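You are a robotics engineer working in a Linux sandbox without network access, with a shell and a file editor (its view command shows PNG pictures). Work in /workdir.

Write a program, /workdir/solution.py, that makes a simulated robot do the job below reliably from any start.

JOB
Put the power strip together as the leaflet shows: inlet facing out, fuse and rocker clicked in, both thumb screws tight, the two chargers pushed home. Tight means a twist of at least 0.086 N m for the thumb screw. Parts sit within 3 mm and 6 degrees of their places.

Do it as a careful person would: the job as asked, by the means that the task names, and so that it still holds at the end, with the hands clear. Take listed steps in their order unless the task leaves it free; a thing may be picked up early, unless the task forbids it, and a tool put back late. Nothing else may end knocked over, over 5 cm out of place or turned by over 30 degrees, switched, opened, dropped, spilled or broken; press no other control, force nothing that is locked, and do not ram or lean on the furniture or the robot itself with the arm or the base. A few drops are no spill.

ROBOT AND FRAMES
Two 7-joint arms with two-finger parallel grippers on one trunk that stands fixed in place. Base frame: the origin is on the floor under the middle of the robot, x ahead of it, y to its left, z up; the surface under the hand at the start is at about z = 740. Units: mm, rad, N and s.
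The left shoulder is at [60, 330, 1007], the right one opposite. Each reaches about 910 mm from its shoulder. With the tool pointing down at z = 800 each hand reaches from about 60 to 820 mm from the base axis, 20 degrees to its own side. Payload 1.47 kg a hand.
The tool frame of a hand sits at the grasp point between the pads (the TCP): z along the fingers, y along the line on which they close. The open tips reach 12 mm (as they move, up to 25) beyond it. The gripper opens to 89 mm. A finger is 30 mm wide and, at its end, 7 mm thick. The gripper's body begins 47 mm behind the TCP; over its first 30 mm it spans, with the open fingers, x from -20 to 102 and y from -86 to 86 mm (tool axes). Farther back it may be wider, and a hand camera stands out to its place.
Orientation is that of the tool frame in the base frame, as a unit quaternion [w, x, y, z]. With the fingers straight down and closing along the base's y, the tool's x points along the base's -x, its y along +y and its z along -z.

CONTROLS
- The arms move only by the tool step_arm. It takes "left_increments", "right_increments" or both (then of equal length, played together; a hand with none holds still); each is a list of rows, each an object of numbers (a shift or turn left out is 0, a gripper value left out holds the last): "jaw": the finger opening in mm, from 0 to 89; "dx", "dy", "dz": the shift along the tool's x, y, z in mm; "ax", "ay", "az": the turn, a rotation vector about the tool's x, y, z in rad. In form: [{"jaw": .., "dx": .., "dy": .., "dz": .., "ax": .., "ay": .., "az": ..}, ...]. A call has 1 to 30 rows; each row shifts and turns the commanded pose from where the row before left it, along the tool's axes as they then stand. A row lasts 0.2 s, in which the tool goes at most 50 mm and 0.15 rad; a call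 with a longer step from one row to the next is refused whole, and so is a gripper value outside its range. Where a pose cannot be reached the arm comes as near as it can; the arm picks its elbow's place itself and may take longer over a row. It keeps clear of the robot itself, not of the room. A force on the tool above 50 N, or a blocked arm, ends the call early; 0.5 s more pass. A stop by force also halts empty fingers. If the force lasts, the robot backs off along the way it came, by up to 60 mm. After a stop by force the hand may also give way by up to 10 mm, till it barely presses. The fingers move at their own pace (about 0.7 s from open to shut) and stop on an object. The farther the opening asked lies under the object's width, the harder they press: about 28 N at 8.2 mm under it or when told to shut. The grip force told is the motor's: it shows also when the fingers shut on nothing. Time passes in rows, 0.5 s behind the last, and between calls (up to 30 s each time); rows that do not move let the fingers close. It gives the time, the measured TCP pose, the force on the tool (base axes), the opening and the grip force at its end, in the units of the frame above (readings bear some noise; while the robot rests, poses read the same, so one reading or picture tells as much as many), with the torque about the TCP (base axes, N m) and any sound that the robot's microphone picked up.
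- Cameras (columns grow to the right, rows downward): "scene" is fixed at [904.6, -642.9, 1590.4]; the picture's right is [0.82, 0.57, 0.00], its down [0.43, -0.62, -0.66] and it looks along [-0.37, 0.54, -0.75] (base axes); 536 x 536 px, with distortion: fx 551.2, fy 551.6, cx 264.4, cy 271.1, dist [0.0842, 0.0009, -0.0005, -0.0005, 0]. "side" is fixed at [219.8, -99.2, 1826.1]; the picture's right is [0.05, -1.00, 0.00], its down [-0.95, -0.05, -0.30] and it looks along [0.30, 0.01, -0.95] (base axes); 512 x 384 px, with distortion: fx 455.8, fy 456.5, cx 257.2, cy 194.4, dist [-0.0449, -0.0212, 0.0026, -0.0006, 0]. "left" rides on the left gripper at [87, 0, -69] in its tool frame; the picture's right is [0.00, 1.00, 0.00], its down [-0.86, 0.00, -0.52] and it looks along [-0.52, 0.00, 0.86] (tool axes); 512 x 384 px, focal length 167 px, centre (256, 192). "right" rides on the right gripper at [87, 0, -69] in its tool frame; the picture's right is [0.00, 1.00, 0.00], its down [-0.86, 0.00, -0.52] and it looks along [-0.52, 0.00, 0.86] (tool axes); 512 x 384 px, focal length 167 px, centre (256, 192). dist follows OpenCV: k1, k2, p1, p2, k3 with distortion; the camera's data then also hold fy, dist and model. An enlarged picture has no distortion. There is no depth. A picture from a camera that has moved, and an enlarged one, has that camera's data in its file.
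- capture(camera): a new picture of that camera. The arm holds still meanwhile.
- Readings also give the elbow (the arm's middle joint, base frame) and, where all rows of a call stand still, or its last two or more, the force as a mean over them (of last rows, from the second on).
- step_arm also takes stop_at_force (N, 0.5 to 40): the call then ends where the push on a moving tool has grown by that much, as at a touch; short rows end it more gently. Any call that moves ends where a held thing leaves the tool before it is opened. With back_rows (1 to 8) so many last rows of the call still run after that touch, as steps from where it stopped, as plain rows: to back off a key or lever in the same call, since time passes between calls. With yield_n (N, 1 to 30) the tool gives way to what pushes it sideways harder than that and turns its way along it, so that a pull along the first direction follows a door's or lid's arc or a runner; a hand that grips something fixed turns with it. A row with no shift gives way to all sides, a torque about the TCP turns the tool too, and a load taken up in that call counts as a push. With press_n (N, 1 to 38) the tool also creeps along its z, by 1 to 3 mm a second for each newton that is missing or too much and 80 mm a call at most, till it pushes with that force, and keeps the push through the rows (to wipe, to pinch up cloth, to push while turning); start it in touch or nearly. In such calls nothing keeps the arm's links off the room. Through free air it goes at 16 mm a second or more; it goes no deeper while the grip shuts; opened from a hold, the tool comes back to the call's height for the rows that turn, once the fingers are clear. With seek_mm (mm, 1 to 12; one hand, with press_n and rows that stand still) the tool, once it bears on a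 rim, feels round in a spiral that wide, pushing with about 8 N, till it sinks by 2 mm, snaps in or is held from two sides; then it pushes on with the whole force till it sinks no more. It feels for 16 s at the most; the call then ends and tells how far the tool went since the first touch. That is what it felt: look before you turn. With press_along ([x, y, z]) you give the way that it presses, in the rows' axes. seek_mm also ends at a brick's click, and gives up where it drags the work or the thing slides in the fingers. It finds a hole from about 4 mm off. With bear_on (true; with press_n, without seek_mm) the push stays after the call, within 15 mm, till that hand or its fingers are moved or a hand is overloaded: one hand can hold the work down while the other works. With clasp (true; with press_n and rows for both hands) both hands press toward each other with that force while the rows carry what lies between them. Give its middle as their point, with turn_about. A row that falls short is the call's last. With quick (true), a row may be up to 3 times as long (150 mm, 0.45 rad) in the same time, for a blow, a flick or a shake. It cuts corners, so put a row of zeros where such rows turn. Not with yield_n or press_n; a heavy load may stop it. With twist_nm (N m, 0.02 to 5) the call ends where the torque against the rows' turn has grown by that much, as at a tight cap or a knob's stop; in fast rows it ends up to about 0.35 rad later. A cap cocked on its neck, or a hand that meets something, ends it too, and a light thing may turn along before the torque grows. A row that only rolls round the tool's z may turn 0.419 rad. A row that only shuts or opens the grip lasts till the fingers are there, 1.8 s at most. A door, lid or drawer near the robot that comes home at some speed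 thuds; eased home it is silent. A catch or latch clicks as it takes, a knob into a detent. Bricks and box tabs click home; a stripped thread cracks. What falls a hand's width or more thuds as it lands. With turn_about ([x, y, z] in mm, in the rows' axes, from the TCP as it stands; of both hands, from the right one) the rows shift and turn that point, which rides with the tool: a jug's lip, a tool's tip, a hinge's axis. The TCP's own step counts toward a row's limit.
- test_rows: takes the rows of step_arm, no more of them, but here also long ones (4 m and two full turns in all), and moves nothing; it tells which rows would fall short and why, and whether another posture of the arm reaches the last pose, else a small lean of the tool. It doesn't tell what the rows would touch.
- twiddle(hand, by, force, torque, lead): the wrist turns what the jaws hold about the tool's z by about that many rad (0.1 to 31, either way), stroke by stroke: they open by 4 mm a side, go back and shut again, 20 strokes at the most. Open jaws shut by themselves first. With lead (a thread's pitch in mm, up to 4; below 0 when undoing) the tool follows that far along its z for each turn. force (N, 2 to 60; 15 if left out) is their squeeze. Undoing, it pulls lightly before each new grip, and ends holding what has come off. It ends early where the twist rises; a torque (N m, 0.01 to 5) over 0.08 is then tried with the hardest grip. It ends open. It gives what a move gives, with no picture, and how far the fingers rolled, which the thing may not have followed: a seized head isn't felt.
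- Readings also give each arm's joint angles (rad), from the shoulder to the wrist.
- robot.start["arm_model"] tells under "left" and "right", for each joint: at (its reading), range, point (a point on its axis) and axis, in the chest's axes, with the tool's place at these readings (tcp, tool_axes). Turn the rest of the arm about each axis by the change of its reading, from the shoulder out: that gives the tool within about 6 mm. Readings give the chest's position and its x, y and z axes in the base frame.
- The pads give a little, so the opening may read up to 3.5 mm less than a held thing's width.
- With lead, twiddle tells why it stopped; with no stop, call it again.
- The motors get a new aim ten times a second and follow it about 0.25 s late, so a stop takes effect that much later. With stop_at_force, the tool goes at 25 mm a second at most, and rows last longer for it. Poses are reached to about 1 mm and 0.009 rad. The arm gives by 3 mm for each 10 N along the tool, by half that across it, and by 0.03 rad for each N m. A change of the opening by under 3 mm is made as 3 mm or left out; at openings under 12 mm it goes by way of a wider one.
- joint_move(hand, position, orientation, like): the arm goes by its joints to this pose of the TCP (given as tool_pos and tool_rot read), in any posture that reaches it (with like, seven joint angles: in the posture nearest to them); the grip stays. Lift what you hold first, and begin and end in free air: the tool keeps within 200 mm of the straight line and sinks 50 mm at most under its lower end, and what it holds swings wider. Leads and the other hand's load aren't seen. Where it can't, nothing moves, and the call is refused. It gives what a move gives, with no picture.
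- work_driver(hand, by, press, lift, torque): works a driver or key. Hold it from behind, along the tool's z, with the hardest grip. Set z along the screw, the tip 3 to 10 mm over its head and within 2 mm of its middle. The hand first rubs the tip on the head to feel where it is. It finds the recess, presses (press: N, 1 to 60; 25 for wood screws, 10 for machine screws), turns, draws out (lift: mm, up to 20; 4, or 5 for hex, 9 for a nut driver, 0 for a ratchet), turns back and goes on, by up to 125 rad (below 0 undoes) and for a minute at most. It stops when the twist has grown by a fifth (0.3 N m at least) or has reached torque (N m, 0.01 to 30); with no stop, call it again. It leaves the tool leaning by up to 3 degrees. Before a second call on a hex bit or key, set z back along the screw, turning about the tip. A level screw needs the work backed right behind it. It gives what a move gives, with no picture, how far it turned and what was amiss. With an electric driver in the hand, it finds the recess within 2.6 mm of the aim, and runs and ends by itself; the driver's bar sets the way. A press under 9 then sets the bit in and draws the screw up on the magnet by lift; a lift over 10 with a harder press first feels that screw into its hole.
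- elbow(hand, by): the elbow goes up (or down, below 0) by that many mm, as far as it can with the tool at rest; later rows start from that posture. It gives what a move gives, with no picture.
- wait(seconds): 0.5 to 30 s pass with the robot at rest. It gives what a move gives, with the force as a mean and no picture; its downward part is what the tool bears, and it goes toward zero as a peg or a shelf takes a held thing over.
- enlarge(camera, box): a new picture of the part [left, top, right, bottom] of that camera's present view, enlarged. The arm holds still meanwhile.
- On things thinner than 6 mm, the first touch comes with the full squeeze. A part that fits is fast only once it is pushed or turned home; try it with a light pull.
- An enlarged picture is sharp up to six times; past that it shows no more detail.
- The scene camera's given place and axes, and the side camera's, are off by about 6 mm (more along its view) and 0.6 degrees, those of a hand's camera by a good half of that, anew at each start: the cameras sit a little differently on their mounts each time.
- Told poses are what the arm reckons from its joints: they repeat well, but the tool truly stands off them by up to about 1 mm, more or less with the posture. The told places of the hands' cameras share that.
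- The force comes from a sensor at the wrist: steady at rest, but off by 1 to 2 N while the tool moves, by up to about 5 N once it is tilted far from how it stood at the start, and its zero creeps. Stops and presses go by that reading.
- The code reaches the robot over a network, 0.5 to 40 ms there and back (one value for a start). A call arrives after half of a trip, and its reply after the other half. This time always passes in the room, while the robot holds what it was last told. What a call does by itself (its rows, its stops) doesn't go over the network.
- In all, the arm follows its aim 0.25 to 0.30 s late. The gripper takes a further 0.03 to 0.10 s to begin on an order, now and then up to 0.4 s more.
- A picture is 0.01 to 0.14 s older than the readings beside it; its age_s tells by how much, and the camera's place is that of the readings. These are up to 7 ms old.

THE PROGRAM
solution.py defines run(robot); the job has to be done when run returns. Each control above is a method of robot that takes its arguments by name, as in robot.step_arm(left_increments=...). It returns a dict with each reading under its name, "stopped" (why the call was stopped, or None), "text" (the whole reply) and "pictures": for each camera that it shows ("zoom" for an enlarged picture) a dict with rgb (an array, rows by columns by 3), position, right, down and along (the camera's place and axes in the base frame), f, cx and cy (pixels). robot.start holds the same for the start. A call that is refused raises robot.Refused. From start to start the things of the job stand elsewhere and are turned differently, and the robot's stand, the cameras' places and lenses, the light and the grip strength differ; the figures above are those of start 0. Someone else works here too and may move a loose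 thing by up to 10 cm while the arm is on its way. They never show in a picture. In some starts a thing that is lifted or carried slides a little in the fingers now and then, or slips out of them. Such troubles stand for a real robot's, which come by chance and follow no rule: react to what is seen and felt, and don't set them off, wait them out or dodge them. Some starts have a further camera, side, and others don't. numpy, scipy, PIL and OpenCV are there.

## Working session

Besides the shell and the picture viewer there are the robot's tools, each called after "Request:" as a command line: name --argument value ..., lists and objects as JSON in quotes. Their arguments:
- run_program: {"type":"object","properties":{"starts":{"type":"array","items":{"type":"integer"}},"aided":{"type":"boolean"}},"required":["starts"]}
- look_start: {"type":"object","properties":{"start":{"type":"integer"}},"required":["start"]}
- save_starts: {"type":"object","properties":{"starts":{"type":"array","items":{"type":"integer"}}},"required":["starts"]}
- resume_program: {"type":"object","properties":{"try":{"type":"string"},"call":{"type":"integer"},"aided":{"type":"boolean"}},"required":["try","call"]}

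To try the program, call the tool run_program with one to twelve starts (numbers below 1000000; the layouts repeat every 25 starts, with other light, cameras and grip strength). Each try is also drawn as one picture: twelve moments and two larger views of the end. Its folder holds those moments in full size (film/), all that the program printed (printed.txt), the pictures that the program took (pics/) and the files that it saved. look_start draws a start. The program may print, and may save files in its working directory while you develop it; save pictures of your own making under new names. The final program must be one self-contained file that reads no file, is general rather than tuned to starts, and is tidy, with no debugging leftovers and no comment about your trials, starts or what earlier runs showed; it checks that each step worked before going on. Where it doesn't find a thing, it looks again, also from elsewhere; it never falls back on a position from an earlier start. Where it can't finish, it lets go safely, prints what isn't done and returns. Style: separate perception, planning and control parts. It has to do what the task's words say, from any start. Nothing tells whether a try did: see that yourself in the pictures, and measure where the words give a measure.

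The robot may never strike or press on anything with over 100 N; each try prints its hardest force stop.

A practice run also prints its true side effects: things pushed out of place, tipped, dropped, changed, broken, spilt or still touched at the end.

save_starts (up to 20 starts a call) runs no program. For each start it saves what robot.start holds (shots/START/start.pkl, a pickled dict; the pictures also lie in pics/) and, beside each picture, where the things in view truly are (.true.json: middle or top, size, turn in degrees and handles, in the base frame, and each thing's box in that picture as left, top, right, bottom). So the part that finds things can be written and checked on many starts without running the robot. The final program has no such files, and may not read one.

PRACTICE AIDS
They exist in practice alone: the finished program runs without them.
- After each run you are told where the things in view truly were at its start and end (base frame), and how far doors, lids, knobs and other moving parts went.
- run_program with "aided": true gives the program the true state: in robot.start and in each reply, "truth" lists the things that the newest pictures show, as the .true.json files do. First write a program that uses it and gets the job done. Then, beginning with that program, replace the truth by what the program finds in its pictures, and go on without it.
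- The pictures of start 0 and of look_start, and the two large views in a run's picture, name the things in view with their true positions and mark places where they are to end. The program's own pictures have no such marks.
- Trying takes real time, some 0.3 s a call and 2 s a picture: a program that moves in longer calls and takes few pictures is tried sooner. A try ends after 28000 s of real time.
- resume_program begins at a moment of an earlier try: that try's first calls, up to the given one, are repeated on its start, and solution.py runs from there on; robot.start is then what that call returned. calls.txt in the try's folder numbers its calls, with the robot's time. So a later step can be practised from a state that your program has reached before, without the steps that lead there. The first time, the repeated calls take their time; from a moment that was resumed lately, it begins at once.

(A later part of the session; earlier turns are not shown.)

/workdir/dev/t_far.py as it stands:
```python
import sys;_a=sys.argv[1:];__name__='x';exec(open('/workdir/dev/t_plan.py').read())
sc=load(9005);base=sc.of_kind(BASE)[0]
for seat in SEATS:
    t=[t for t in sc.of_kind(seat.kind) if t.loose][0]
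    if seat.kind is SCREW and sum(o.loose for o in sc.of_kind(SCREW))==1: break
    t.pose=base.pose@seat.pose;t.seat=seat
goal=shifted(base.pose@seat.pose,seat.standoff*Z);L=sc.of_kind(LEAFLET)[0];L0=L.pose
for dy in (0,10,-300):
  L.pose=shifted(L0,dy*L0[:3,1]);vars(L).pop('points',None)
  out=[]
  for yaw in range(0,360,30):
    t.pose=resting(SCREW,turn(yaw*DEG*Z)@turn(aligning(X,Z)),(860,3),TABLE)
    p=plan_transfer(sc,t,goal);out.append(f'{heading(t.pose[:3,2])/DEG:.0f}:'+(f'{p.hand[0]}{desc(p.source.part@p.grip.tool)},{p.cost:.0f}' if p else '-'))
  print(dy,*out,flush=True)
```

```bash
cd /workdir && cat src/90_job.py && cat src/20_parts.py
```

```text
PUSHES = (8, 14, 19, 24, 29, 34, 38, 38)
SCREW_PITCH, SCREW_TORQUE = 0.7, 0.12
FUSE_PLAY = 0.3
MOST_ATTEMPTS, MOST_TROUBLES = 3, 10


class Assembler(Handler):
    """Fills the seats in their order, and checks each before it goes on."""

    def __init__(self, robot):
        super().__init__(robot)
        self.troubles = dict.fromkeys(SEATS, 0)

    def inspect(self, thing, seat, good):
        """Measures how a part lies in its seat, from other sides too before it is taken not to be good."""
        misfit = inspect_seat(self.scene, self.arm.camera, thing, seat)
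        for yaw in (55 * DEG, -55 * DEG):
            if not (misfit and good(misfit)) and self.look_at(thing.position, 180, yaw, 28 * DEG):
                misfit = inspect_seat(self.scene, self.arm.camera, thing, seat) or misfit
        if not misfit:
            self.scene.forget(thing)
        if not (misfit and good(misfit)):
            raise Trouble(f"the {seat.kind.name} doesn't sit as it should")
        return misfit

    def review(self):
        """Checks that the parts still in view are in their seats. Cups over one that isn't have to come out too."""
        seated = [thing for seat in SEATS for thing in self.scene.things if thing.seat is seat]
        for k, thing in enumerate(seated):
            stack = [later for later in seated[k:] if later.encloses(thing.points).any()]
            if not thing.seat.finish and len(stack) < 4 and all(later.kind is CUP for later in stack[1:]):
                try:
                    self.inspect(thing, thing.seat, Misfit.home)
                except Trouble:
                    for part in stack:
                        part.seat = None
                    raise

    def reach_over(self, thing, seat, height, opening, most_lean, **options):
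        """Hovers over a seat. Gives the tool's pose, in the seat's axes, that has the fingertips so high over it."""
        home = expected_pose(self.scene, seat)
        plan = plan_touch(Room(self.scene, [thing]), self.arm.hand, shifted(home, height * Z), opening, most_lean,
                          **options)
        if not plan:
            raise Trouble(f"no hand reaches the {seat.kind.name} from above")
        hand, tool, joints = plan
        self.use(hand)
        self.hover_over(tool, joints)
        return inverse(home) @ tool

    def centre(self, thing, seat):
        """The fuse has little play between its end stops: pinches its ends till it lies midway between them."""
        self.reach_over(thing, seat, 2.8, 32, 0, yaws=2)
        error, bias = self.inspect(thing, seat, Misfit.entered).across, 0.0
        for _ in range(4):
            if abs(error) < FUSE_PLAY and not (thing.attempts and not bias):
                break
            on_seat, arm = self.reach_over(thing, seat, 2.8, 32, 0, yaws=2), self.arm
            arm.set_jaw(39)
            arm.feel(self.locate(seat, 18) @ on_seat, 2 * GENTLE)
            for dither in (0.3, 0, 0.5, 0.2, 0.7, 0.1, 0.6, 0.4):
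                home = self.locate(seat, 18)
                across = np.cross(Z, home[:3, 0])
                tool = shifted(home @ on_seat, bias * across)
                missing = (tool - arm.camera.last_tool)[:3, 3] @ across
                if abs(missing) < 0.6 * FUSE_PLAY:
                    break
                arm.move(shifted(tool, 0.5 * missing * across + dither * Z))
            with suppress(Trouble):
                arm.set_jaw(30)
            arm.set_jaw(38)
            self.leave()
            error = self.inspect(thing, seat, Misfit.entered).across
            bias -= 0.6 * error

    def press_till_click(self, tool):
        """Pushes harder and harder toward a pose of the tool, unless the fingers slip past that."""
        for force in PUSHES:
            if not self.clicked() and (self.arm.pose - tool)[2, 3] > -6:
                self.arm.press(force)

    def plug_in(self, thing, seat):
        """Pushes a charger in by its sides, which softens its snap."""
        on_seat, arm = self.reach_over(thing, seat, 18, 48, 0, yaws=2), self.arm
        tool = self.locate(seat) @ on_seat
        arm.set_jaw(48)
        arm.move_warily(shifted(tool, 10 * Z))
        arm.set_jaw(0)
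        self.press_till_click(tool)
        arm.set_jaw(48)
        self.leave()

    def push_on(self, thing, seat):
        """Pushes on a part with shut fingers. Tells whether they feel it to be all the way down."""
        top = (seat.kind.shape.points @ seat.pose[2, :3]).max()
        on_seat, arm = self.reach_over(thing, seat, top, 0, 30 * DEG), self.arm
        tool = self.locate(seat) @ on_seat
        arm.set_jaw(0)
        arm.move_warily(shifted(tool, (seat.standoff + 7) * Z))
        arm.feel(shifted(tool, -5 * Z))
        self.press_till_click(tool)
        down = abs(arm.pose - tool)[2, 3] < 0.7
        self.leave()
        return down

    def click_in(self, thing, seat):
        self.inspect(thing, seat, Misfit.entered)
        if seat.finish == "clip":
            self.centre(thing, seat)
        thing.attempts += 1
        push = self.plug_in if seat.finish == "plug" and thing.attempts == 1 else self.push_on
        down = push(thing, seat)
        if not (self.clicked() or (down and thing.attempts == MOST_ATTEMPTS)):
            raise Trouble(f"the {seat.kind.name} didn't click")

    def tighten(self, thing, seat):
        """Turns a screw down by its head till it is tight. One that binds before it is down is backed off first."""
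        self.inspect(thing, seat, Misfit.entered)
        on_seat, arm, tight = self.reach_over(thing, seat, 3, 18, 0), self.arm, False
        for _ in range(8):
            misfit = inspect_seat(self.scene, arm.camera, thing, seat)
            if tight and not (misfit and misfit.high > 2):
                return self.leave()
            if tight:
                arm.twiddle(-7, -SCREW_PITCH, 2 * SCREW_TORQUE)
            elif misfit and misfit.entered():
                arm.set_jaw(min(arm.opening, 34))
                place = thing.position + (on_seat[2, 3] - min(misfit.high, 0)) * Z
                arm.move_warily(frame(arm.aim[:3, :3], place))
            else:
                raise Trouble("the thumb screw isn't seen to stand in its hole")
            tight = arm.twiddle(16, SCREW_PITCH, SCREW_TORQUE)
        thing.attempts += 1
        raise Trouble("the thumb screw doesn't come tight")

    def clicked(self):
        return any(arm.heard_click for arm in self.arms.values())

    def supply(self, seat):
        """Gives the part that has entered a seat, after bringing one there if none has."""
        scene, kind = self.scene, seat.kind
        self.look_for_lost()
        if kind in scene.last_places or not scene.spare(kind):
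            self.find(kind)
        for thing in scene.spare(kind):
            misfit = misfit_of(scene, thing, seat)
            stuck = thing.attempts == MOST_ATTEMPTS and not self.clicked()
            if (misfit.entered() if seat.finish else misfit.home()) and not stuck:
                return thing
        afresh = self.troubles[seat] % 3 == 2
        while strays := [thing for thing in scene.strays() if afresh or thing.kind is not kind]:
            self.bring(strays[:1])
        if self.troubles[seat] and not scene.strays():
            self.review()
        if not scene.spare(kind):
            raise Trouble(f"the {kind.name} was lost from sight")
        thing = self.bring(scene.strays() or scene.spare(kind), seat)
        thing.attempts = 0
        return thing

    def fill(self, seat):
        thing = self.supply(seat)
        if seat.finish == "screw":
            self.tighten(thing, seat)
        elif not seat.finish:
            self.inspect(thing, seat, Misfit.home)
        elif not self.clicked():
            self.click_in(thing, seat)
        thing.seat, thing.pose = seat, expected_pose(self.scene, seat)
        for arm in self.arms.values():
            arm.heard_click = False

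    def open_seats(self):
        return [seat for seat in SEATS if all(thing.seat is not seat for thing in self.scene.things)]

    def assemble(self):
        self.prepare()
        self.survey()
        self.find(BASE)
        while seats := self.open_seats():
            try:
                self.intent = None
                self.fill(seats[0])
            except Trouble as trouble:
                print(f"{seats[0].kind.name}: {trouble}")
                self.troubles[seats[0]] += 1
                if self.troubles[seats[0]] == MOST_TROUBLES:
                    raise
                if self.intent is not None:
                    self.scene.setbacks.append(self.intent)
                place = self.arm.pose[:3, 3]
                self.free_hand()
                self.look_over(place, 330)


def run(robot):
    assembler = Assembler(robot)
    try:
        assembler.assemble()
    except Trouble as trouble:
        print(f"Giving up: {trouble}")
    finally:
        assembler.free_hand()
        with suppress(Trouble):
            assembler.park()
        left = ", ".join(seat.kind.name for seat in assembler.open_seats())
        print(f"Not done: {left}" if left else "The power strip is assembled.")
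TABLE = 740
FLOOR = 6
SOCKETS = (-30, 16, 62, 108)
POSTS = (-126, 145)
ROUND = 24
MAKESHIFT = 6       # the drawback of a pinch that only serves to fetch a part nearer or to turn it over
MOST_CANT = 0.55    # the slope (sine) of the line that the fingers close on, up to which a part falls free of them


@dataclass(eq=False)
class Kind:
    """A kind of thing. A part's z points up as it is fitted, and its x runs along the strip, away from the inlet."""
    name: str
    shape: Shape
    colour: str                 # the one it is spotted by
    rests: tuple = (Z,)         # which of its directions may point up when it lies free, the likeliest first
    symmetry: int = 1           # how many turns about its z leave it as it was
    pinches: tuple = ()
    reversible: bool = False    # whether it is the same upside down
    unsteady: tuple = ()        # directions that may point up when it is let go, for it then falls into a rest
    most_cant: float = MOST_CANT
    lean_cost: float = 1.0      # of a hand that leans at its seat, and so can't see well enough for a snug fit
    weight: float = 1.0         # N, at most

    @property
    def long(self):
        return self.shape.radius > 80

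    @cached_property
    def twins(self):
        turns = [turn(Z * 2 * np.pi * k / self.symmetry) for k in range(self.symmetry)]
        return np.array([frame(t) for t in turns + [t @ turn(np.pi * X) for t in turns if self.reversible]])


def pinches(*spans, **drawbacks):
    """A box whose opposite faces the pads may take, with the drawback of doing so across each axis that is named."""
    return tuple((box(*spans, ""), "xyz".index(axis), drawback) for axis, drawback in drawbacks.items())


def charger(colour):
    solids = [box(12.8, 18, (2, 32), colour, bevel=3.8), rod(0, 0, 17.9, (-15.2, 2), colour, bevel=1.0),
              *mirrored(Y, rod(0, 9.5, 2, (-32, -15.2), "steel", bevel=0.8))]
    return Kind(colour + " charger", Shape(solids), colour, (unit(X - 0.176 * Z), Y, -Z), 2,
                pinches(9, 18, (5, 29), y=0.1) + pinches(12.8, 14, (5, 29), x=0.1) + pinches(1.5, 9.5, 32, z=1.5))


BASE = Kind("base", Shape([
    box(178, 47, (-7, 0), "wood"), *mirrored(X, box((160, 172), 20, (0, 8), "wood")),
    *mirrored(X, *mirrored(Y, box((100, 150), (29.2, 41), (0, 8), "wood"))),
    box(160, 29, (0, FLOOR), "white"), box((-160, -157), 22.55, (FLOOR, 12), "white"),
    box((153.7, 160), 22.55, (FLOOR, 12), "white"), box((153.7, 156.3), 22.55, (12, 16.2), "white"),
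    box((-132.05, -130.5), 15.7, (FLOOR, 12.4), "white"),
    box(around(-76, 13.7), 17.7, (FLOOR, 13.1), "white"), box(around(-76, 11.5), 15.5, (FLOOR, 13.1), "", hollow=True),
    box((-56.65, -54.45), 15.3, (FLOOR, 11.2), "white"), box((132.45, 134.65), 15.3, (FLOOR, 11.2), "white"),
    *(solid for x in POSTS for solid in (rod(x, 0, 4.2, (FLOOR, 30.3), "white"), rod(x, 0, 4.2, (30.3, 42), "yellow"),
                                         rod(x, 0, 2.2, (31, 42), "", hollow=True))),
    *mirrored(Y, box(160, (22.55, 29), (FLOOR, 12), "white"), box(156.3, (22.55, 25.4), (12, 16.2), "white"),
              box((-156.3, -153.7), (16.2, 22.55), (12, 16.2), "white"),
              box((-157, -132.05), (13.5, 15.7), (FLOOR, 12.4), "white"),
              box((-54.45, 132.45), (3.6, 5.5), (FLOOR, 11.2), "white"),
              box((-54.45, 132.45), (13.45, 15.3), (FLOOR, 11.2), "white"),
              *(box(around(x, 1.5), (15.3, 22.55), (FLOOR, 13.1), "white") for x in range(-53, 132, 46)),
              box(around(-104, 5.9), around(12, 2.85), (FLOOR, 21.4), "yellow"),
              box(around(-104, 3.9), around(12, 2.85), (16.8, 21.4), "", hollow=True),
              box(around(-104, 4), (16.6, 18.5), (FLOOR, 20.1), "white"))], 2.5), "white")
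RACK = Kind("rack", Shape([
    box(100, 104, (0, 8), "wood"), box((-100, -44), 104, (8, 22.5), "wood"),
    *mirrored(Y, *(box(around(x + side, 2.25), around(76, 7.9), (8, 12.2), "wood")
                   for x in (-10, 34, 80) for side in (-6.65, 6.65)))], 2.5), "wood")
CRADLE = Kind("cradle", Shape([box(14, 11, (0, 9.7), "wood"), *mirrored(X, box((3.9, 14), 11, (9.7, 12), "wood"))]),
              "wood", symmetry=2)
LEAFLET = Kind("leaflet", Shape([box((0, 20), 220, (0, 330), "white")], 7), "white")
LEAFLET_LEAN = 20 * DEG

BAR = Kind("earth bar",
           Shape([box(93, 3, (-9.5, -6.5), "copper"), box(6.75, 1.3, (-6.5, 9.5), "copper")], 1, most_samples=30),
           "copper", (Z, unit(Y - 0.105 * Z)), 2,
           (*pinches(6.75, 1.3, (-6.5, 9.5), x=0, y=1.5), *pinches(14, 3, (-9.5, -6.5), y=MAKESHIFT),
            *pinches(around(25, 14), 3, (-9.5, -6.5), z=MAKESHIFT)), unsteady=(unit(0.58 * Y + Z), unit(0.58 * Y - Z)))
RAIL = Kind("rail", Shape([box(93, 3.45, (-10, -7), "yellow"),
                           *mirrored(X, *(box((x + 2.7 * side, x + 4.25 * side), 3.45, (-7, 10), "yellow")
                                          for x in (23, 69) for side in (1, -1)))]), "yellow", (Z, Y), 2,
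            (*pinches(around(23, 4.25), 3.45, (-7, 10), x=0, y=1.5), *pinches(14, 3.45, (-10, -7), y=MAKESHIFT),
             *pinches(around(69, 4.25), 3.45, (-7, 10), x=MAKESHIFT),
             *pinches(around(46, 14), 3.45, (-10, -7), z=MAKESHIFT)), unsteady=(unit(0.58 * Y - Z),))
FUSE = Kind("fuse", Shape([rod(0, 0, 2.85, 10, "white"), *mirrored(Z, rod(0, 0, 3.15, (10, 16), "steel"))], 1), "white",
            (X,), ROUND, pinches(0.5, 3.15, 16, y=3) + pinches(2.5, 2.5, 16, z=0.1), reversible=True, weight=0)
SWITCH = Kind("switch block", Shape([box(10.85, 14.85, (-19, 13.2), "blue"), box(2.93, 4.9, (13.2, 19), "white")]),
              "blue", (Z, X, Y), 2, pinches(11, 15, (-19, 13.2), x=0, y=0.1))
INLET = Kind("inlet", Shape([box(11.86, 12.87, 12.5, "black")],
                            printed_outline=[(x, y, 12.52) for x, y in (
                                (-8.3, 0), (1, 7.6), (1, 2.85), (8.3, 2.85), (8.3, -2.85), (1, -2.85), (1, -7.6))]),
             "black", (Z, -Z, X, -X, Y, -Y), 1, pinches(12, 13, 12.5, x=0, y=0.1))
CUP = Kind("socket cup", Shape([box(20.82, 21.82, (2, 18), "grey"), rod(0, 0, 19, (5.8, 18), "", hollow=True),
                                *mirrored(Y, rod(0, 9.5, 2.83, (2, 5.8), "", hollow=True),
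                                          box(20.82, (19, 21.82), (-18, 2), "grey"))]), "grey",
           (Z, X, Y, -Z), 2, pinches(21, 22, 18, y=0.1) + pinches(21, 22, (2, 18), x=0.1))
COVER = Kind("cover", Shape([box(160, 29, 16.5, "white"), box(157, 26, (-16.5, 14), "", hollow=True),
                             box(around(-76, 9.6), 13.8, (14, 16.5), "", hollow=True),
                             *(rod(x, 0, 2.5, (14, 16.5), "", hollow=True) for x in POSTS),
                             *(rod(x, 0, 19.2, (14, 16.5), "", hollow=True) for x in SOCKETS)], 2.5), "white",
             (Z, Y, -Y, -Z), 1,
             (*pinches(16, 29, 16.5, y=0.1), *pinches(around(-7, 5), 4, (14, 16.5), x=2 * MAKESHIFT),
              *pinches(16, (26, 29), 16.5, y=MAKESHIFT, z=MAKESHIFT),
              *pinches(16, (-29, -26), 16.5, y=MAKESHIFT, z=MAKESHIFT)),
             unsteady=tuple(unit(side + up * Z) for side in (Y, -Y) for up in (-0.18, 1.2)), most_cant=1, weight=1.6)
ROCKER = Kind("rocker", Shape([box(8.84, 12.84, (-8, -1.7), "red"), box(8.62, 12.62, (-1.7, 7.65), "red"),
                               box(3.7, 5.7, (-8, -1.7), "", hollow=True)]), "red",
              (Z, X, Y, -Z), 2, pinches(9, 13, 8, x=0, y=0.1), lean_cost=20)
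SCREW = Kind("thumb screw", Shape([rod(0, 0, 8.89, (0.96, 11.04), "black"), rod(0, 0, 7.92, (0, 12), "black"),
                                   rod(0, 0, 1.9, (-12.2, 0), "steel", bevel=0.9)], 1), "black",
             (X, -Z), ROUND, (*pinches(1.5, 9, (1, 11), y=0.1), *pinches(1.5, 1.5, 12, z=0.1),
                              *pinches(0.5, 1.9, (-11, 0), y=MAKESHIFT)))
GREEN_CHARGER, YELLOW_CHARGER = charger("green"), charger("yellow")

WIDEST = 89
FINGER_AXES = frame(np.array([X, Z, -Y]).T)
CAMERA_IN_TOOL = frame(turn(-31.13 * DEG * Y) @ turn(90 * DEG * Z), (87, 0, -69))


def fingertip(opening):
    """How far the tips reach past the TCP: the fingers swing on links."""
    return np.sqrt(55 ** 2 - (opening / 2 - 9.035) ** 2) - 30.04


def plate(half, end, radius, z):
    """A layer of a finger, with its two rounded corners."""
    return [box(half, (end - 39, end - radius), z, "black"), box(half - radius, (end - radius, end), z, "black"),
            *mirrored(X, rod(half - radius, end - radius, radius, z, "black"))]


def finger_shape(opening):
    """Both fingers as the camera sees them, in FINGER_AXES."""
    tip, face = fingertip(opening), opening / 2
    return Shape(mirrored(Z, *plate(14.62, tip - 1.49, 2.8, (face, face + 2)),
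                          *plate(15.86, tip, 4.16, (face + 2, face + 6.93)),
                          *plate(7.8, tip - 8.35, 5.6, (face + 6.93, face + 13.9))))


@lru_cache(maxsize=None)
def hand_shape(shut, opened, with_camera=True):
    """The room that a hand takes while it goes between two openings, in FINGER_AXES."""
    tip, back, inner, outer = fingertip(shut), fingertip(opened), shut / 2, opened / 2
    camera = [box((70, 103), (-102, -60), 17, "black"), box((38, 70), (-128, -90), 8, "black")] if with_camera else []
    return Shape([*mirrored(Z, *plate(15.9, tip, 4.2, (inner, outer + 7)),
                            box(8, (back - 40, tip - 8), (inner, outer + 14), "black"),
                            box(14, (back - 53, tip - 38), (inner, outer + 24), "black"),
                            box(14, (back - 95, tip - 53), (6, outer + 42), "black")),
                  box(24, (-80, -46), 54, "white"), box(38, (-200, -80), 54, "white"),
                  box((-57, -30), (-122, -79), 17, "black"), *camera])


def hand_outline(shut, opened):
    """The points of a hand that stand out, in the tool's axes."""
    tip, back, side = fingertip(shut), fingertip(opened), opened / 2
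    return np.vstack([list(itertools.product(xs, (y, -y), (z,))) for xs, y, z in (
        ((-12.5, 12.5), side + 7, tip), ((-15.9, 15.9), side + 7, tip - 2.3), ((-14, 14), side + 24, tip - 38),
        ((-14, 14), side + 42, back - 53), ((-24, 24), 54, -46), ((-38, 38), 54, -80), ((-38, 38), 54, -200),
        ((-57,), 17, -79), ((-57,), 17, -122), ((70, 103), 17, -60), ((103,), 17, -102))])
```

```bash
cd /workdir && ls runs/056_start8105 | head; ls runs/056_start8105/pics 2>/dev/null | wc -l; ls runs/056_start8105/film 2>/dev/null | tail -4; cat runs/056_start8105/printed.txt | tail -20; OMP_NUM_THREADS=1 timeout 500 python3 dev/t_far.py
```

```text
calls.txt
film
film.png
pics
printed.txt
solution.py
774
08_590s.png
09_845s.png
10_941s.png
11_1081s.png
socket cup: the part slipped from the fingers
thumb screw: a part isn't where it was
thumb screw: no grip on the thumb screw was found
thumb screw: no grip on the thumb screw was found
thumb screw: no grip on the thumb screw was found
thumb screw: no grip on the thumb screw was found
thumb screw: no grip on the thumb screw was found
thumb screw: no grip on the thumb screw was found
thumb screw: no grip on the thumb screw was found
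thumb screw: no grip on the thumb screw was found
thumb screw: no grip on the thumb screw was found
Giving up: no grip on the thumb screw was found
Not done: thumb screw, green charger, yellow charger
0 180:r60,7 -150:r61,11 -120:l60,13 -90:- -60:l61,13 -30:l61,14 -0:l61,17 30:r47,13 60:l60,13 90:- 120:l60,8 150:l60,7
10 180:- -150:- -120:l60,14 -90:- -60:l60,19 -30:l60,19 -0:l61,20 30:- 60:l60,14 90:- 120:l60,8 150:l60,8
-300 180:r60,6 -150:r60,7 -120:r61,8 -90:l60,11 -60:r45,11 -30:l45,11 -0:l60,11 30:r45,11 60:l45,11 90:l60,11 120:l60,8 150:l60,7
```

```bash
cd /workdir && cat src/80_work.py
```

```text
FAR_VIEWS = (340, 130), (350, 0, -350)
CLOSE_VIEWS = (90, 240, 390), (480, 240, 0, -240, -480)
WEIGHING_ERROR = 0.9


class Body:
    """Gets about and looks about, with one hand at a time while the other waits aside."""

    def __init__(self, robot):
        self.scene = Scene()
        self.arms = {hand: Arm(robot, hand) for hand in HANDS}
        self.arm = self.arms["right"]
        self.held = None
        self.intent = None          # the pose of the tool that is being worked toward

    def room(self):
        return Room(self.scene, [self.held and self.held.thing])

    def load(self):
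        """Points of the hand and of what it holds, in the tool's axes."""
        hand = hand_outline(self.arm.opening, self.arm.opening)
        if not self.held:
            return hand
        points = self.held.thing.kind.shape.points
        return np.vstack([hand, carry(self.held.pose, points[some_of(len(points), 200)])])

    def travel(self, tool, like=None):
        """Goes to a pose in free air; first up, if there is no free way from where the hand is."""
        room = self.room()
        joints = room.posture(self.arm.hand, tool, like)[0]
        for _ in range(0 if joints is None else 3):
            if way := room.way(self.arm.hand, self.arm.joints, joints, self.load(), laden=bool(self.held)):
                for start, end in itertools.pairwise(way):
                    self.arm.swing(start, end)
                return
            self.withdraw(40)
        raise Trouble("no free way was found for the arm")

    def hover_over(self, tool, like):
        self.intent = tool
        self.travel(shifted(tool, max(self.room().rise_needed(tool, self.load()), 30 if self.held else 50) * Z), like)

    def withdraw(self, least=0):
        """Goes straight up, slowly at first, till the hand and its load are clear, or as far as the arm reaches."""
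        start, rise = self.arm.aim, min(max(self.room().rise_needed(self.arm.pose, self.load()), least), 150)
        heights = np.r_[np.arange(WARY, min(rise, 16), WARY), np.arange(30, rise, 15), rise]
        poses = [shifted(start, height * Z) for height in heights]
        self.arm.follow([pose for pose in poses if pose is poses[0] or len(postures(self.arm.hand, pose)[0])])

    def leave(self):
        if self.arm.pinching:
            self.arm.set_jaw(self.arm.opening + LEAST_PLAY)
        self.withdraw(45)
        self.arm.set_jaw(WIDEST)

    def park(self):
        self.travel(PARKED[self.arm.hand])

    def use(self, hand):
        if hand != self.arm.hand:
            self.park()
            self.arm = self.arms[hand]

    def prepare(self):
        """Brings the hands before the table, and learns its colour, its bounds and the cameras' places on them."""
        for arm in self.arms.values():
            arm.move(shifted(arm.aim, (np.clip(arm.aim[1, 3], -350, 350) - arm.aim[1, 3]) * Y))
            arm.camera.learn_colours(arm.camera.picture((256, 192), 1))
            self.scene.learn_table(arm.camera.picture((256, 192), 1))
            for opening in (WIDEST, 60, 36, 16):
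                arm.set_jaw(opening)
                arm.camera.study_fingers()
            arm.set_jaw(WIDEST)
        self.use("left")

    def look_at(self, point, distance, yaw=0, slant=0):
        """Brings a camera over a point, the busy hand's if that can do it. Tells whether it got there."""
        for hand in sorted(HANDS, key=lambda hand: length(point - SHOULDERS[hand]) + 60 * (hand != self.arm.hand)):
            tool = viewpoint(self.room(), hand, point, distance, yaw, slant)
            if tool is not None:
                with suppress(Trouble):
                    self.use(hand)
                    self.travel(tool)
                    return True
        return False

    def study(self, thing):
        """Goes round a thing to measure it from several sides."""
        corners, thing.disturbed = carry(thing.pose, thing.kind.shape.corners), False
        pictures = [self.scene.close_up(self.arm.camera, corners, 35, [thing]) for yaw in (110, 0, -110)
                    if self.look_at(thing.position, 200, yaw * DEG, 28 * DEG)]
        if len(pictures) > 1:
            self.scene.study(pictures, thing)

    def look_over(self, point, distance, yaw=0):
        """Scans the table around a point, and studies what has been disturbed."""
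        if self.look_at(point * (X + Y) + TABLE * Z, distance, yaw):
            self.scene.scan(self.arm.camera)
        for thing in [thing for thing in self.scene.things if thing.loose and thing.disturbed]:
            self.study(thing)

    def outlooks(self, aheads, asides):
        """Points spread over the table, from its left to its right."""
        origin = np.array([self.scene.table_low[0], (self.scene.table_low[1] + self.scene.table_high[1]) / 2, TABLE])
        return [origin + (ahead, aside, 0) for aside in asides for ahead in aheads]

    def survey(self):
        for point in self.outlooks(*FAR_VIEWS):
            self.look_over(point, 370)

    def look_for_lost(self):
        """Looks from several sides at where things have lately been lost from sight."""
        places = {kind: self.scene.last_places[kind] for kind in self.scene.lately_lost}
        self.scene.lately_lost.clear()
        for kind, place in places.items():
            for distance, yaw in ((330, 0), (260, 90), (260, -90)):
                if kind in self.scene.missing():
                    self.look_over(place, distance, yaw * DEG)

    def find(self, kind):
        """Looks for a missing thing all over the table, then closer and from other sides."""
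        near = self.scene.last_places.get(kind, self.arm.pose[:3, 3])
        for grid, distance, yaw in ((FAR_VIEWS, 370, 0), (CLOSE_VIEWS, 260, 70)):
            for k, point in enumerate(sorted(self.outlooks(*grid), key=lambda point: length(point - near))):
                if kind in self.scene.missing():
                    self.look_over(point, distance, (-1) ** k * yaw * DEG)
        if kind in self.scene.missing():
            raise Trouble(f"the {kind.name} wasn't found")


class Handler(Body):
    """Picks parts up, puts them down and sets them into their seats."""

    def locate(self, seat, margin=60):
        return locate_seat(self.scene, self.arm.camera, seat, self.held, margin)

    def check_held(self):
        if not measure_held(self.scene, self.arm.camera, self.held):
            raise Trouble(f"the {self.held.thing.kind.name} isn't made out between the fingers")

    def approach(self, things, goal):
        """Plans a carry and comes to hover over its thing, till what is seen from there bears the plan out."""
        for _ in range(3):
            thing, transfer = plan_fetch(self.scene, things, goal)
            if not transfer:
                self.scene.forget(min(things, key=lambda thing: thing.score))
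                raise Trouble(f"no grip on the {things[0].kind.name} was found")
            grip, twin = transfer.grip, inverse(thing.pose) @ transfer.source.part
            tool = transfer.source.part @ grip.tool
            gap = Room(self.scene, [thing]).gap(tool, grip.width, grip.opening())
            self.use(transfer.hand)
            self.hover_over(tool, transfer.source.joints)
            if not self.look_again(thing):
                self.look_over(thing.position, 240, heading(tool[:3, 0]) + 90 * DEG)
                if not {thing, *things} <= set(self.scene.things):
                    self.intent = None
                    raise Trouble("a part isn't where it was")
                self.use(transfer.hand)
                self.hover_over(tool, transfer.source.joints)
                self.look_again(thing)
            transfer.source.part = thing.pose @ twin
            change, tool = offset(transfer.source.part @ grip.tool, tool), transfer.source.part @ grip.tool
            if (length(change[:3]) < 15 and length(change[3:]) < 8 * DEG
                    and Room(self.scene, [thing]).gap(tool, grip.width, grip.opening()) > min(0.7 * gap, 2)):
                return thing, transfer
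        raise Trouble("what is seen doesn't bear any plan out")

    def look_again(self, thing):
        """Measures a thing and its neighbours anew. Tells whether it shows well and none of them has gone."""
        sights = {other: self.scene.follow(self.arm.camera, other) for other in self.scene.things
                  if other.loose and other.distance_to(thing.position) < 100}
        thing.disturbed = sights[thing] == "gone" or (thing.score < GOOD and not thing.studied)
        return sights[thing] == "seen" and not thing.disturbed and "gone" not in sights.values()

    def pick(self, thing, transfer):
        arm, grip, room = self.arm, transfer.grip, Room(self.scene, [thing])
        tool = transfer.source.part @ grip.tool
        opening = next((grip.opening(play) for play in (14, 11, 8)
                        if room.gap(tool, grip.width, grip.opening(play)) > 2.5), grip.opening())
        tips = carry(tool, hand_outline(grip.width, opening))
        height = (tips[:, 2] - self.scene.ground(tips)).min()
        thing.disturbed, thing.studied = True, False
        arm.set_jaw(opening)
        unladen = arm.force[2]
        arm.move(poised(tool, (arm.aim - tool)[2, 3]))
        arm.move_warily(shifted(tool, max(3 - height, 0) * Z))
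        if height < 3:
            touched = arm.feel(shifted(tool, -(height + 4) * Z), GENTLE / 2, 3)
            rise = max(height - 0.8, 0) + fingertip(grip.width) - fingertip(opening)
            arm.move(shifted(arm.aim, rise * Z) if touched else tool)
        arm.set_jaw(0)
        if not within(arm.opening - grip.width, max(-4.5, -0.6 * grip.width), 3):
            width = arm.opening
            arm.set_jaw(opening)
            raise Trouble(f"the fingers shut to {width:.1f} mm, not on the {thing.kind.name}")
        self.held, arm.gripped_width = Held(thing, inverse(grip.tool)), min(arm.opening, grip.width)
        self.lift(unladen)

    def lift(self, unladen):
        """Raises the part just gripped. If its weight shows that more is coming along, it is left where it was."""
        arm, start = self.arm, self.arm.aim
        self.withdraw(30)
        if unladen - arm.force[2] > self.held.thing.kind.weight + WEIGHING_ERROR:
            arm.feel(start, force=10)
            self.let_go(LEAST_PLAY)
            raise Trouble("the part is fast to something")
        self.check_held()

    def carry_over(self, transfer, goal):
        """Brings the held part over where it is to go, and chooses that anew whenever it has slid in the fingers."""
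        reached = None
        for _ in range(4):
            transfer = revise_transfer(self.scene, self.held, transfer, goal)
            if not transfer:
                break
            if transfer is reached:
                return transfer
            self.hover_over(transfer.target.part @ inverse(self.held.pose), transfer.target.joints)
            self.check_held()
            reached = transfer
        raise Trouble(f"the {self.held.thing.kind.name} can't be set down as it sits in the fingers")

    def let_go(self, play):
        thing, thing.pose, self.held = self.held.thing, self.arm.pose @ self.held.pose, None
        self.arm.set_jaw(max(self.arm.opening + (26 if canted(self.arm.aim) else play), 12))
        if canted(self.arm.aim):
            self.arm.move_warily(drawn_back(self.arm.aim))
        self.leave()

    def height_over(self, part):
        return (self.arm.pose @ self.held.pose - part)[2, 3]

    def lower(self, part, way_in=()):
        """Lowers the held part, by way of any offsets from a pose, till it bears on something or is under that."""
        bottom = shifted(self.arm.aim, -self.height_over(part) * Z)
        for shift in (*way_in, -3.5 * Z):
            if self.arm.feel(shifted(bottom, shift)):
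                break

    def put_down(self, part):
        thing = self.held.thing
        self.arm.move_warily(shifted(part, 7 * Z) @ inverse(self.held.pose))
        self.lower(part)
        self.let_go(10)
        thing.pose = resting(thing.kind, nearest_rest(thing.kind, part[:3, :3]), thing.position, TABLE)
        thing.disturbed = False

    def line_up(self, seat, twin):
        """Brings the held part just over its seat, as measured from close by. Gives the pose to let it go in."""
        for _ in range(2):
            part = shifted(self.locate(seat), seat.standoff * Z) @ twin
            entry = max(5 - self.room().headroom(carry(part, seat.kind.shape.points)), 7)
            self.arm.move_warily(shifted(part, entry * Z) @ inverse(self.held.pose))
            before = self.held.pose
            self.check_held()
            if length(carry(self.held.pose - before, seat.kind.shape.corners)).max() < 1:
                break
        return part

    def insert(self, seat, twin):
        """Sets the held part into its seat, feeling for that if it lands on the rim."""
        for _ in range(3):
            part = self.line_up(seat, twin)
            self.lower(part, [part[:3, :3] @ shift for shift in seat.way_in])
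            if within(self.height_over(part), *RIM):
                self.arm.seek()
            if self.height_over(part) < min(RIM):
                return self.let_go(LEAST_PLAY)
            self.withdraw(15)
            self.check_held()
            self.hover_over(part @ inverse(self.held.pose), self.arm.joints)
        raise Trouble(f"the {seat.kind.name} doesn't go into its seat")

    def bring(self, things, seat=None):
        """Takes one of the things to a seat, by way of the table as often as need be, or else out of the way."""
        for _ in range(6):
            goal = seat and shifted(expected_pose(self.scene, seat), seat.standoff * Z)
            thing, transfer = self.approach(things, goal)
            self.pick(thing, transfer)
            transfer = self.carry_over(transfer, goal)
            if transfer.final:
                self.insert(seat, inverse(goal) @ transfer.target.part)
                return thing
            self.put_down(transfer.target.part)
            if thing in things and not seat:
                return thing
            things = [thing] if thing in things else things
        raise Trouble(f"the {things[0].kind.name} doesn't come to lie as planned")

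    def free_hand(self):
        """After trouble: goes clear, and lays what the fingers may still hold on a bare piece of the table."""
        arm, held = self.arm, self.held
        arm.gripped_width = 0.0
        if held:
            held.thing.pose = arm.pose @ held.pose
            self.scene.forget(held.thing)
            with suppress(Trouble):
                self.withdraw(30)
                if arm.opening > 1.5:
                    self.lay_aside()
            with suppress(Trouble):
                if arm.opening > 1.5:
                    return self.let_go(12)
            self.held = None
        with suppress(Trouble):
            self.leave()

    def lay_aside(self):
        """Feels its way down to the table, on the nearest bare spot that the hand can get to as it is turned."""
        arm, room, load = self.arm, self.room(), self.load()
        part = carry(arm.aim @ self.held.pose, self.held.thing.kind.shape.corners)
        for spot in bare_spots(room, part)[:90:2]:
            tool = shifted(arm.aim, np.r_[spot - part.mean(0)[:2], TABLE - carry(arm.aim, load)[:, 2].min()])
            if room.working_posture(arm.hand, tool)[0] is not None:
                self.hover_over(shifted(tool, 20 * Z), arm.joints)
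                break
        arm.feel(shifted(arm.aim, (TABLE - arm.aim[2, 3]) * Z), 2 * GENTLE)
        self.scene.last_places[self.held.thing.kind] = arm.pose[:3, 3]
```

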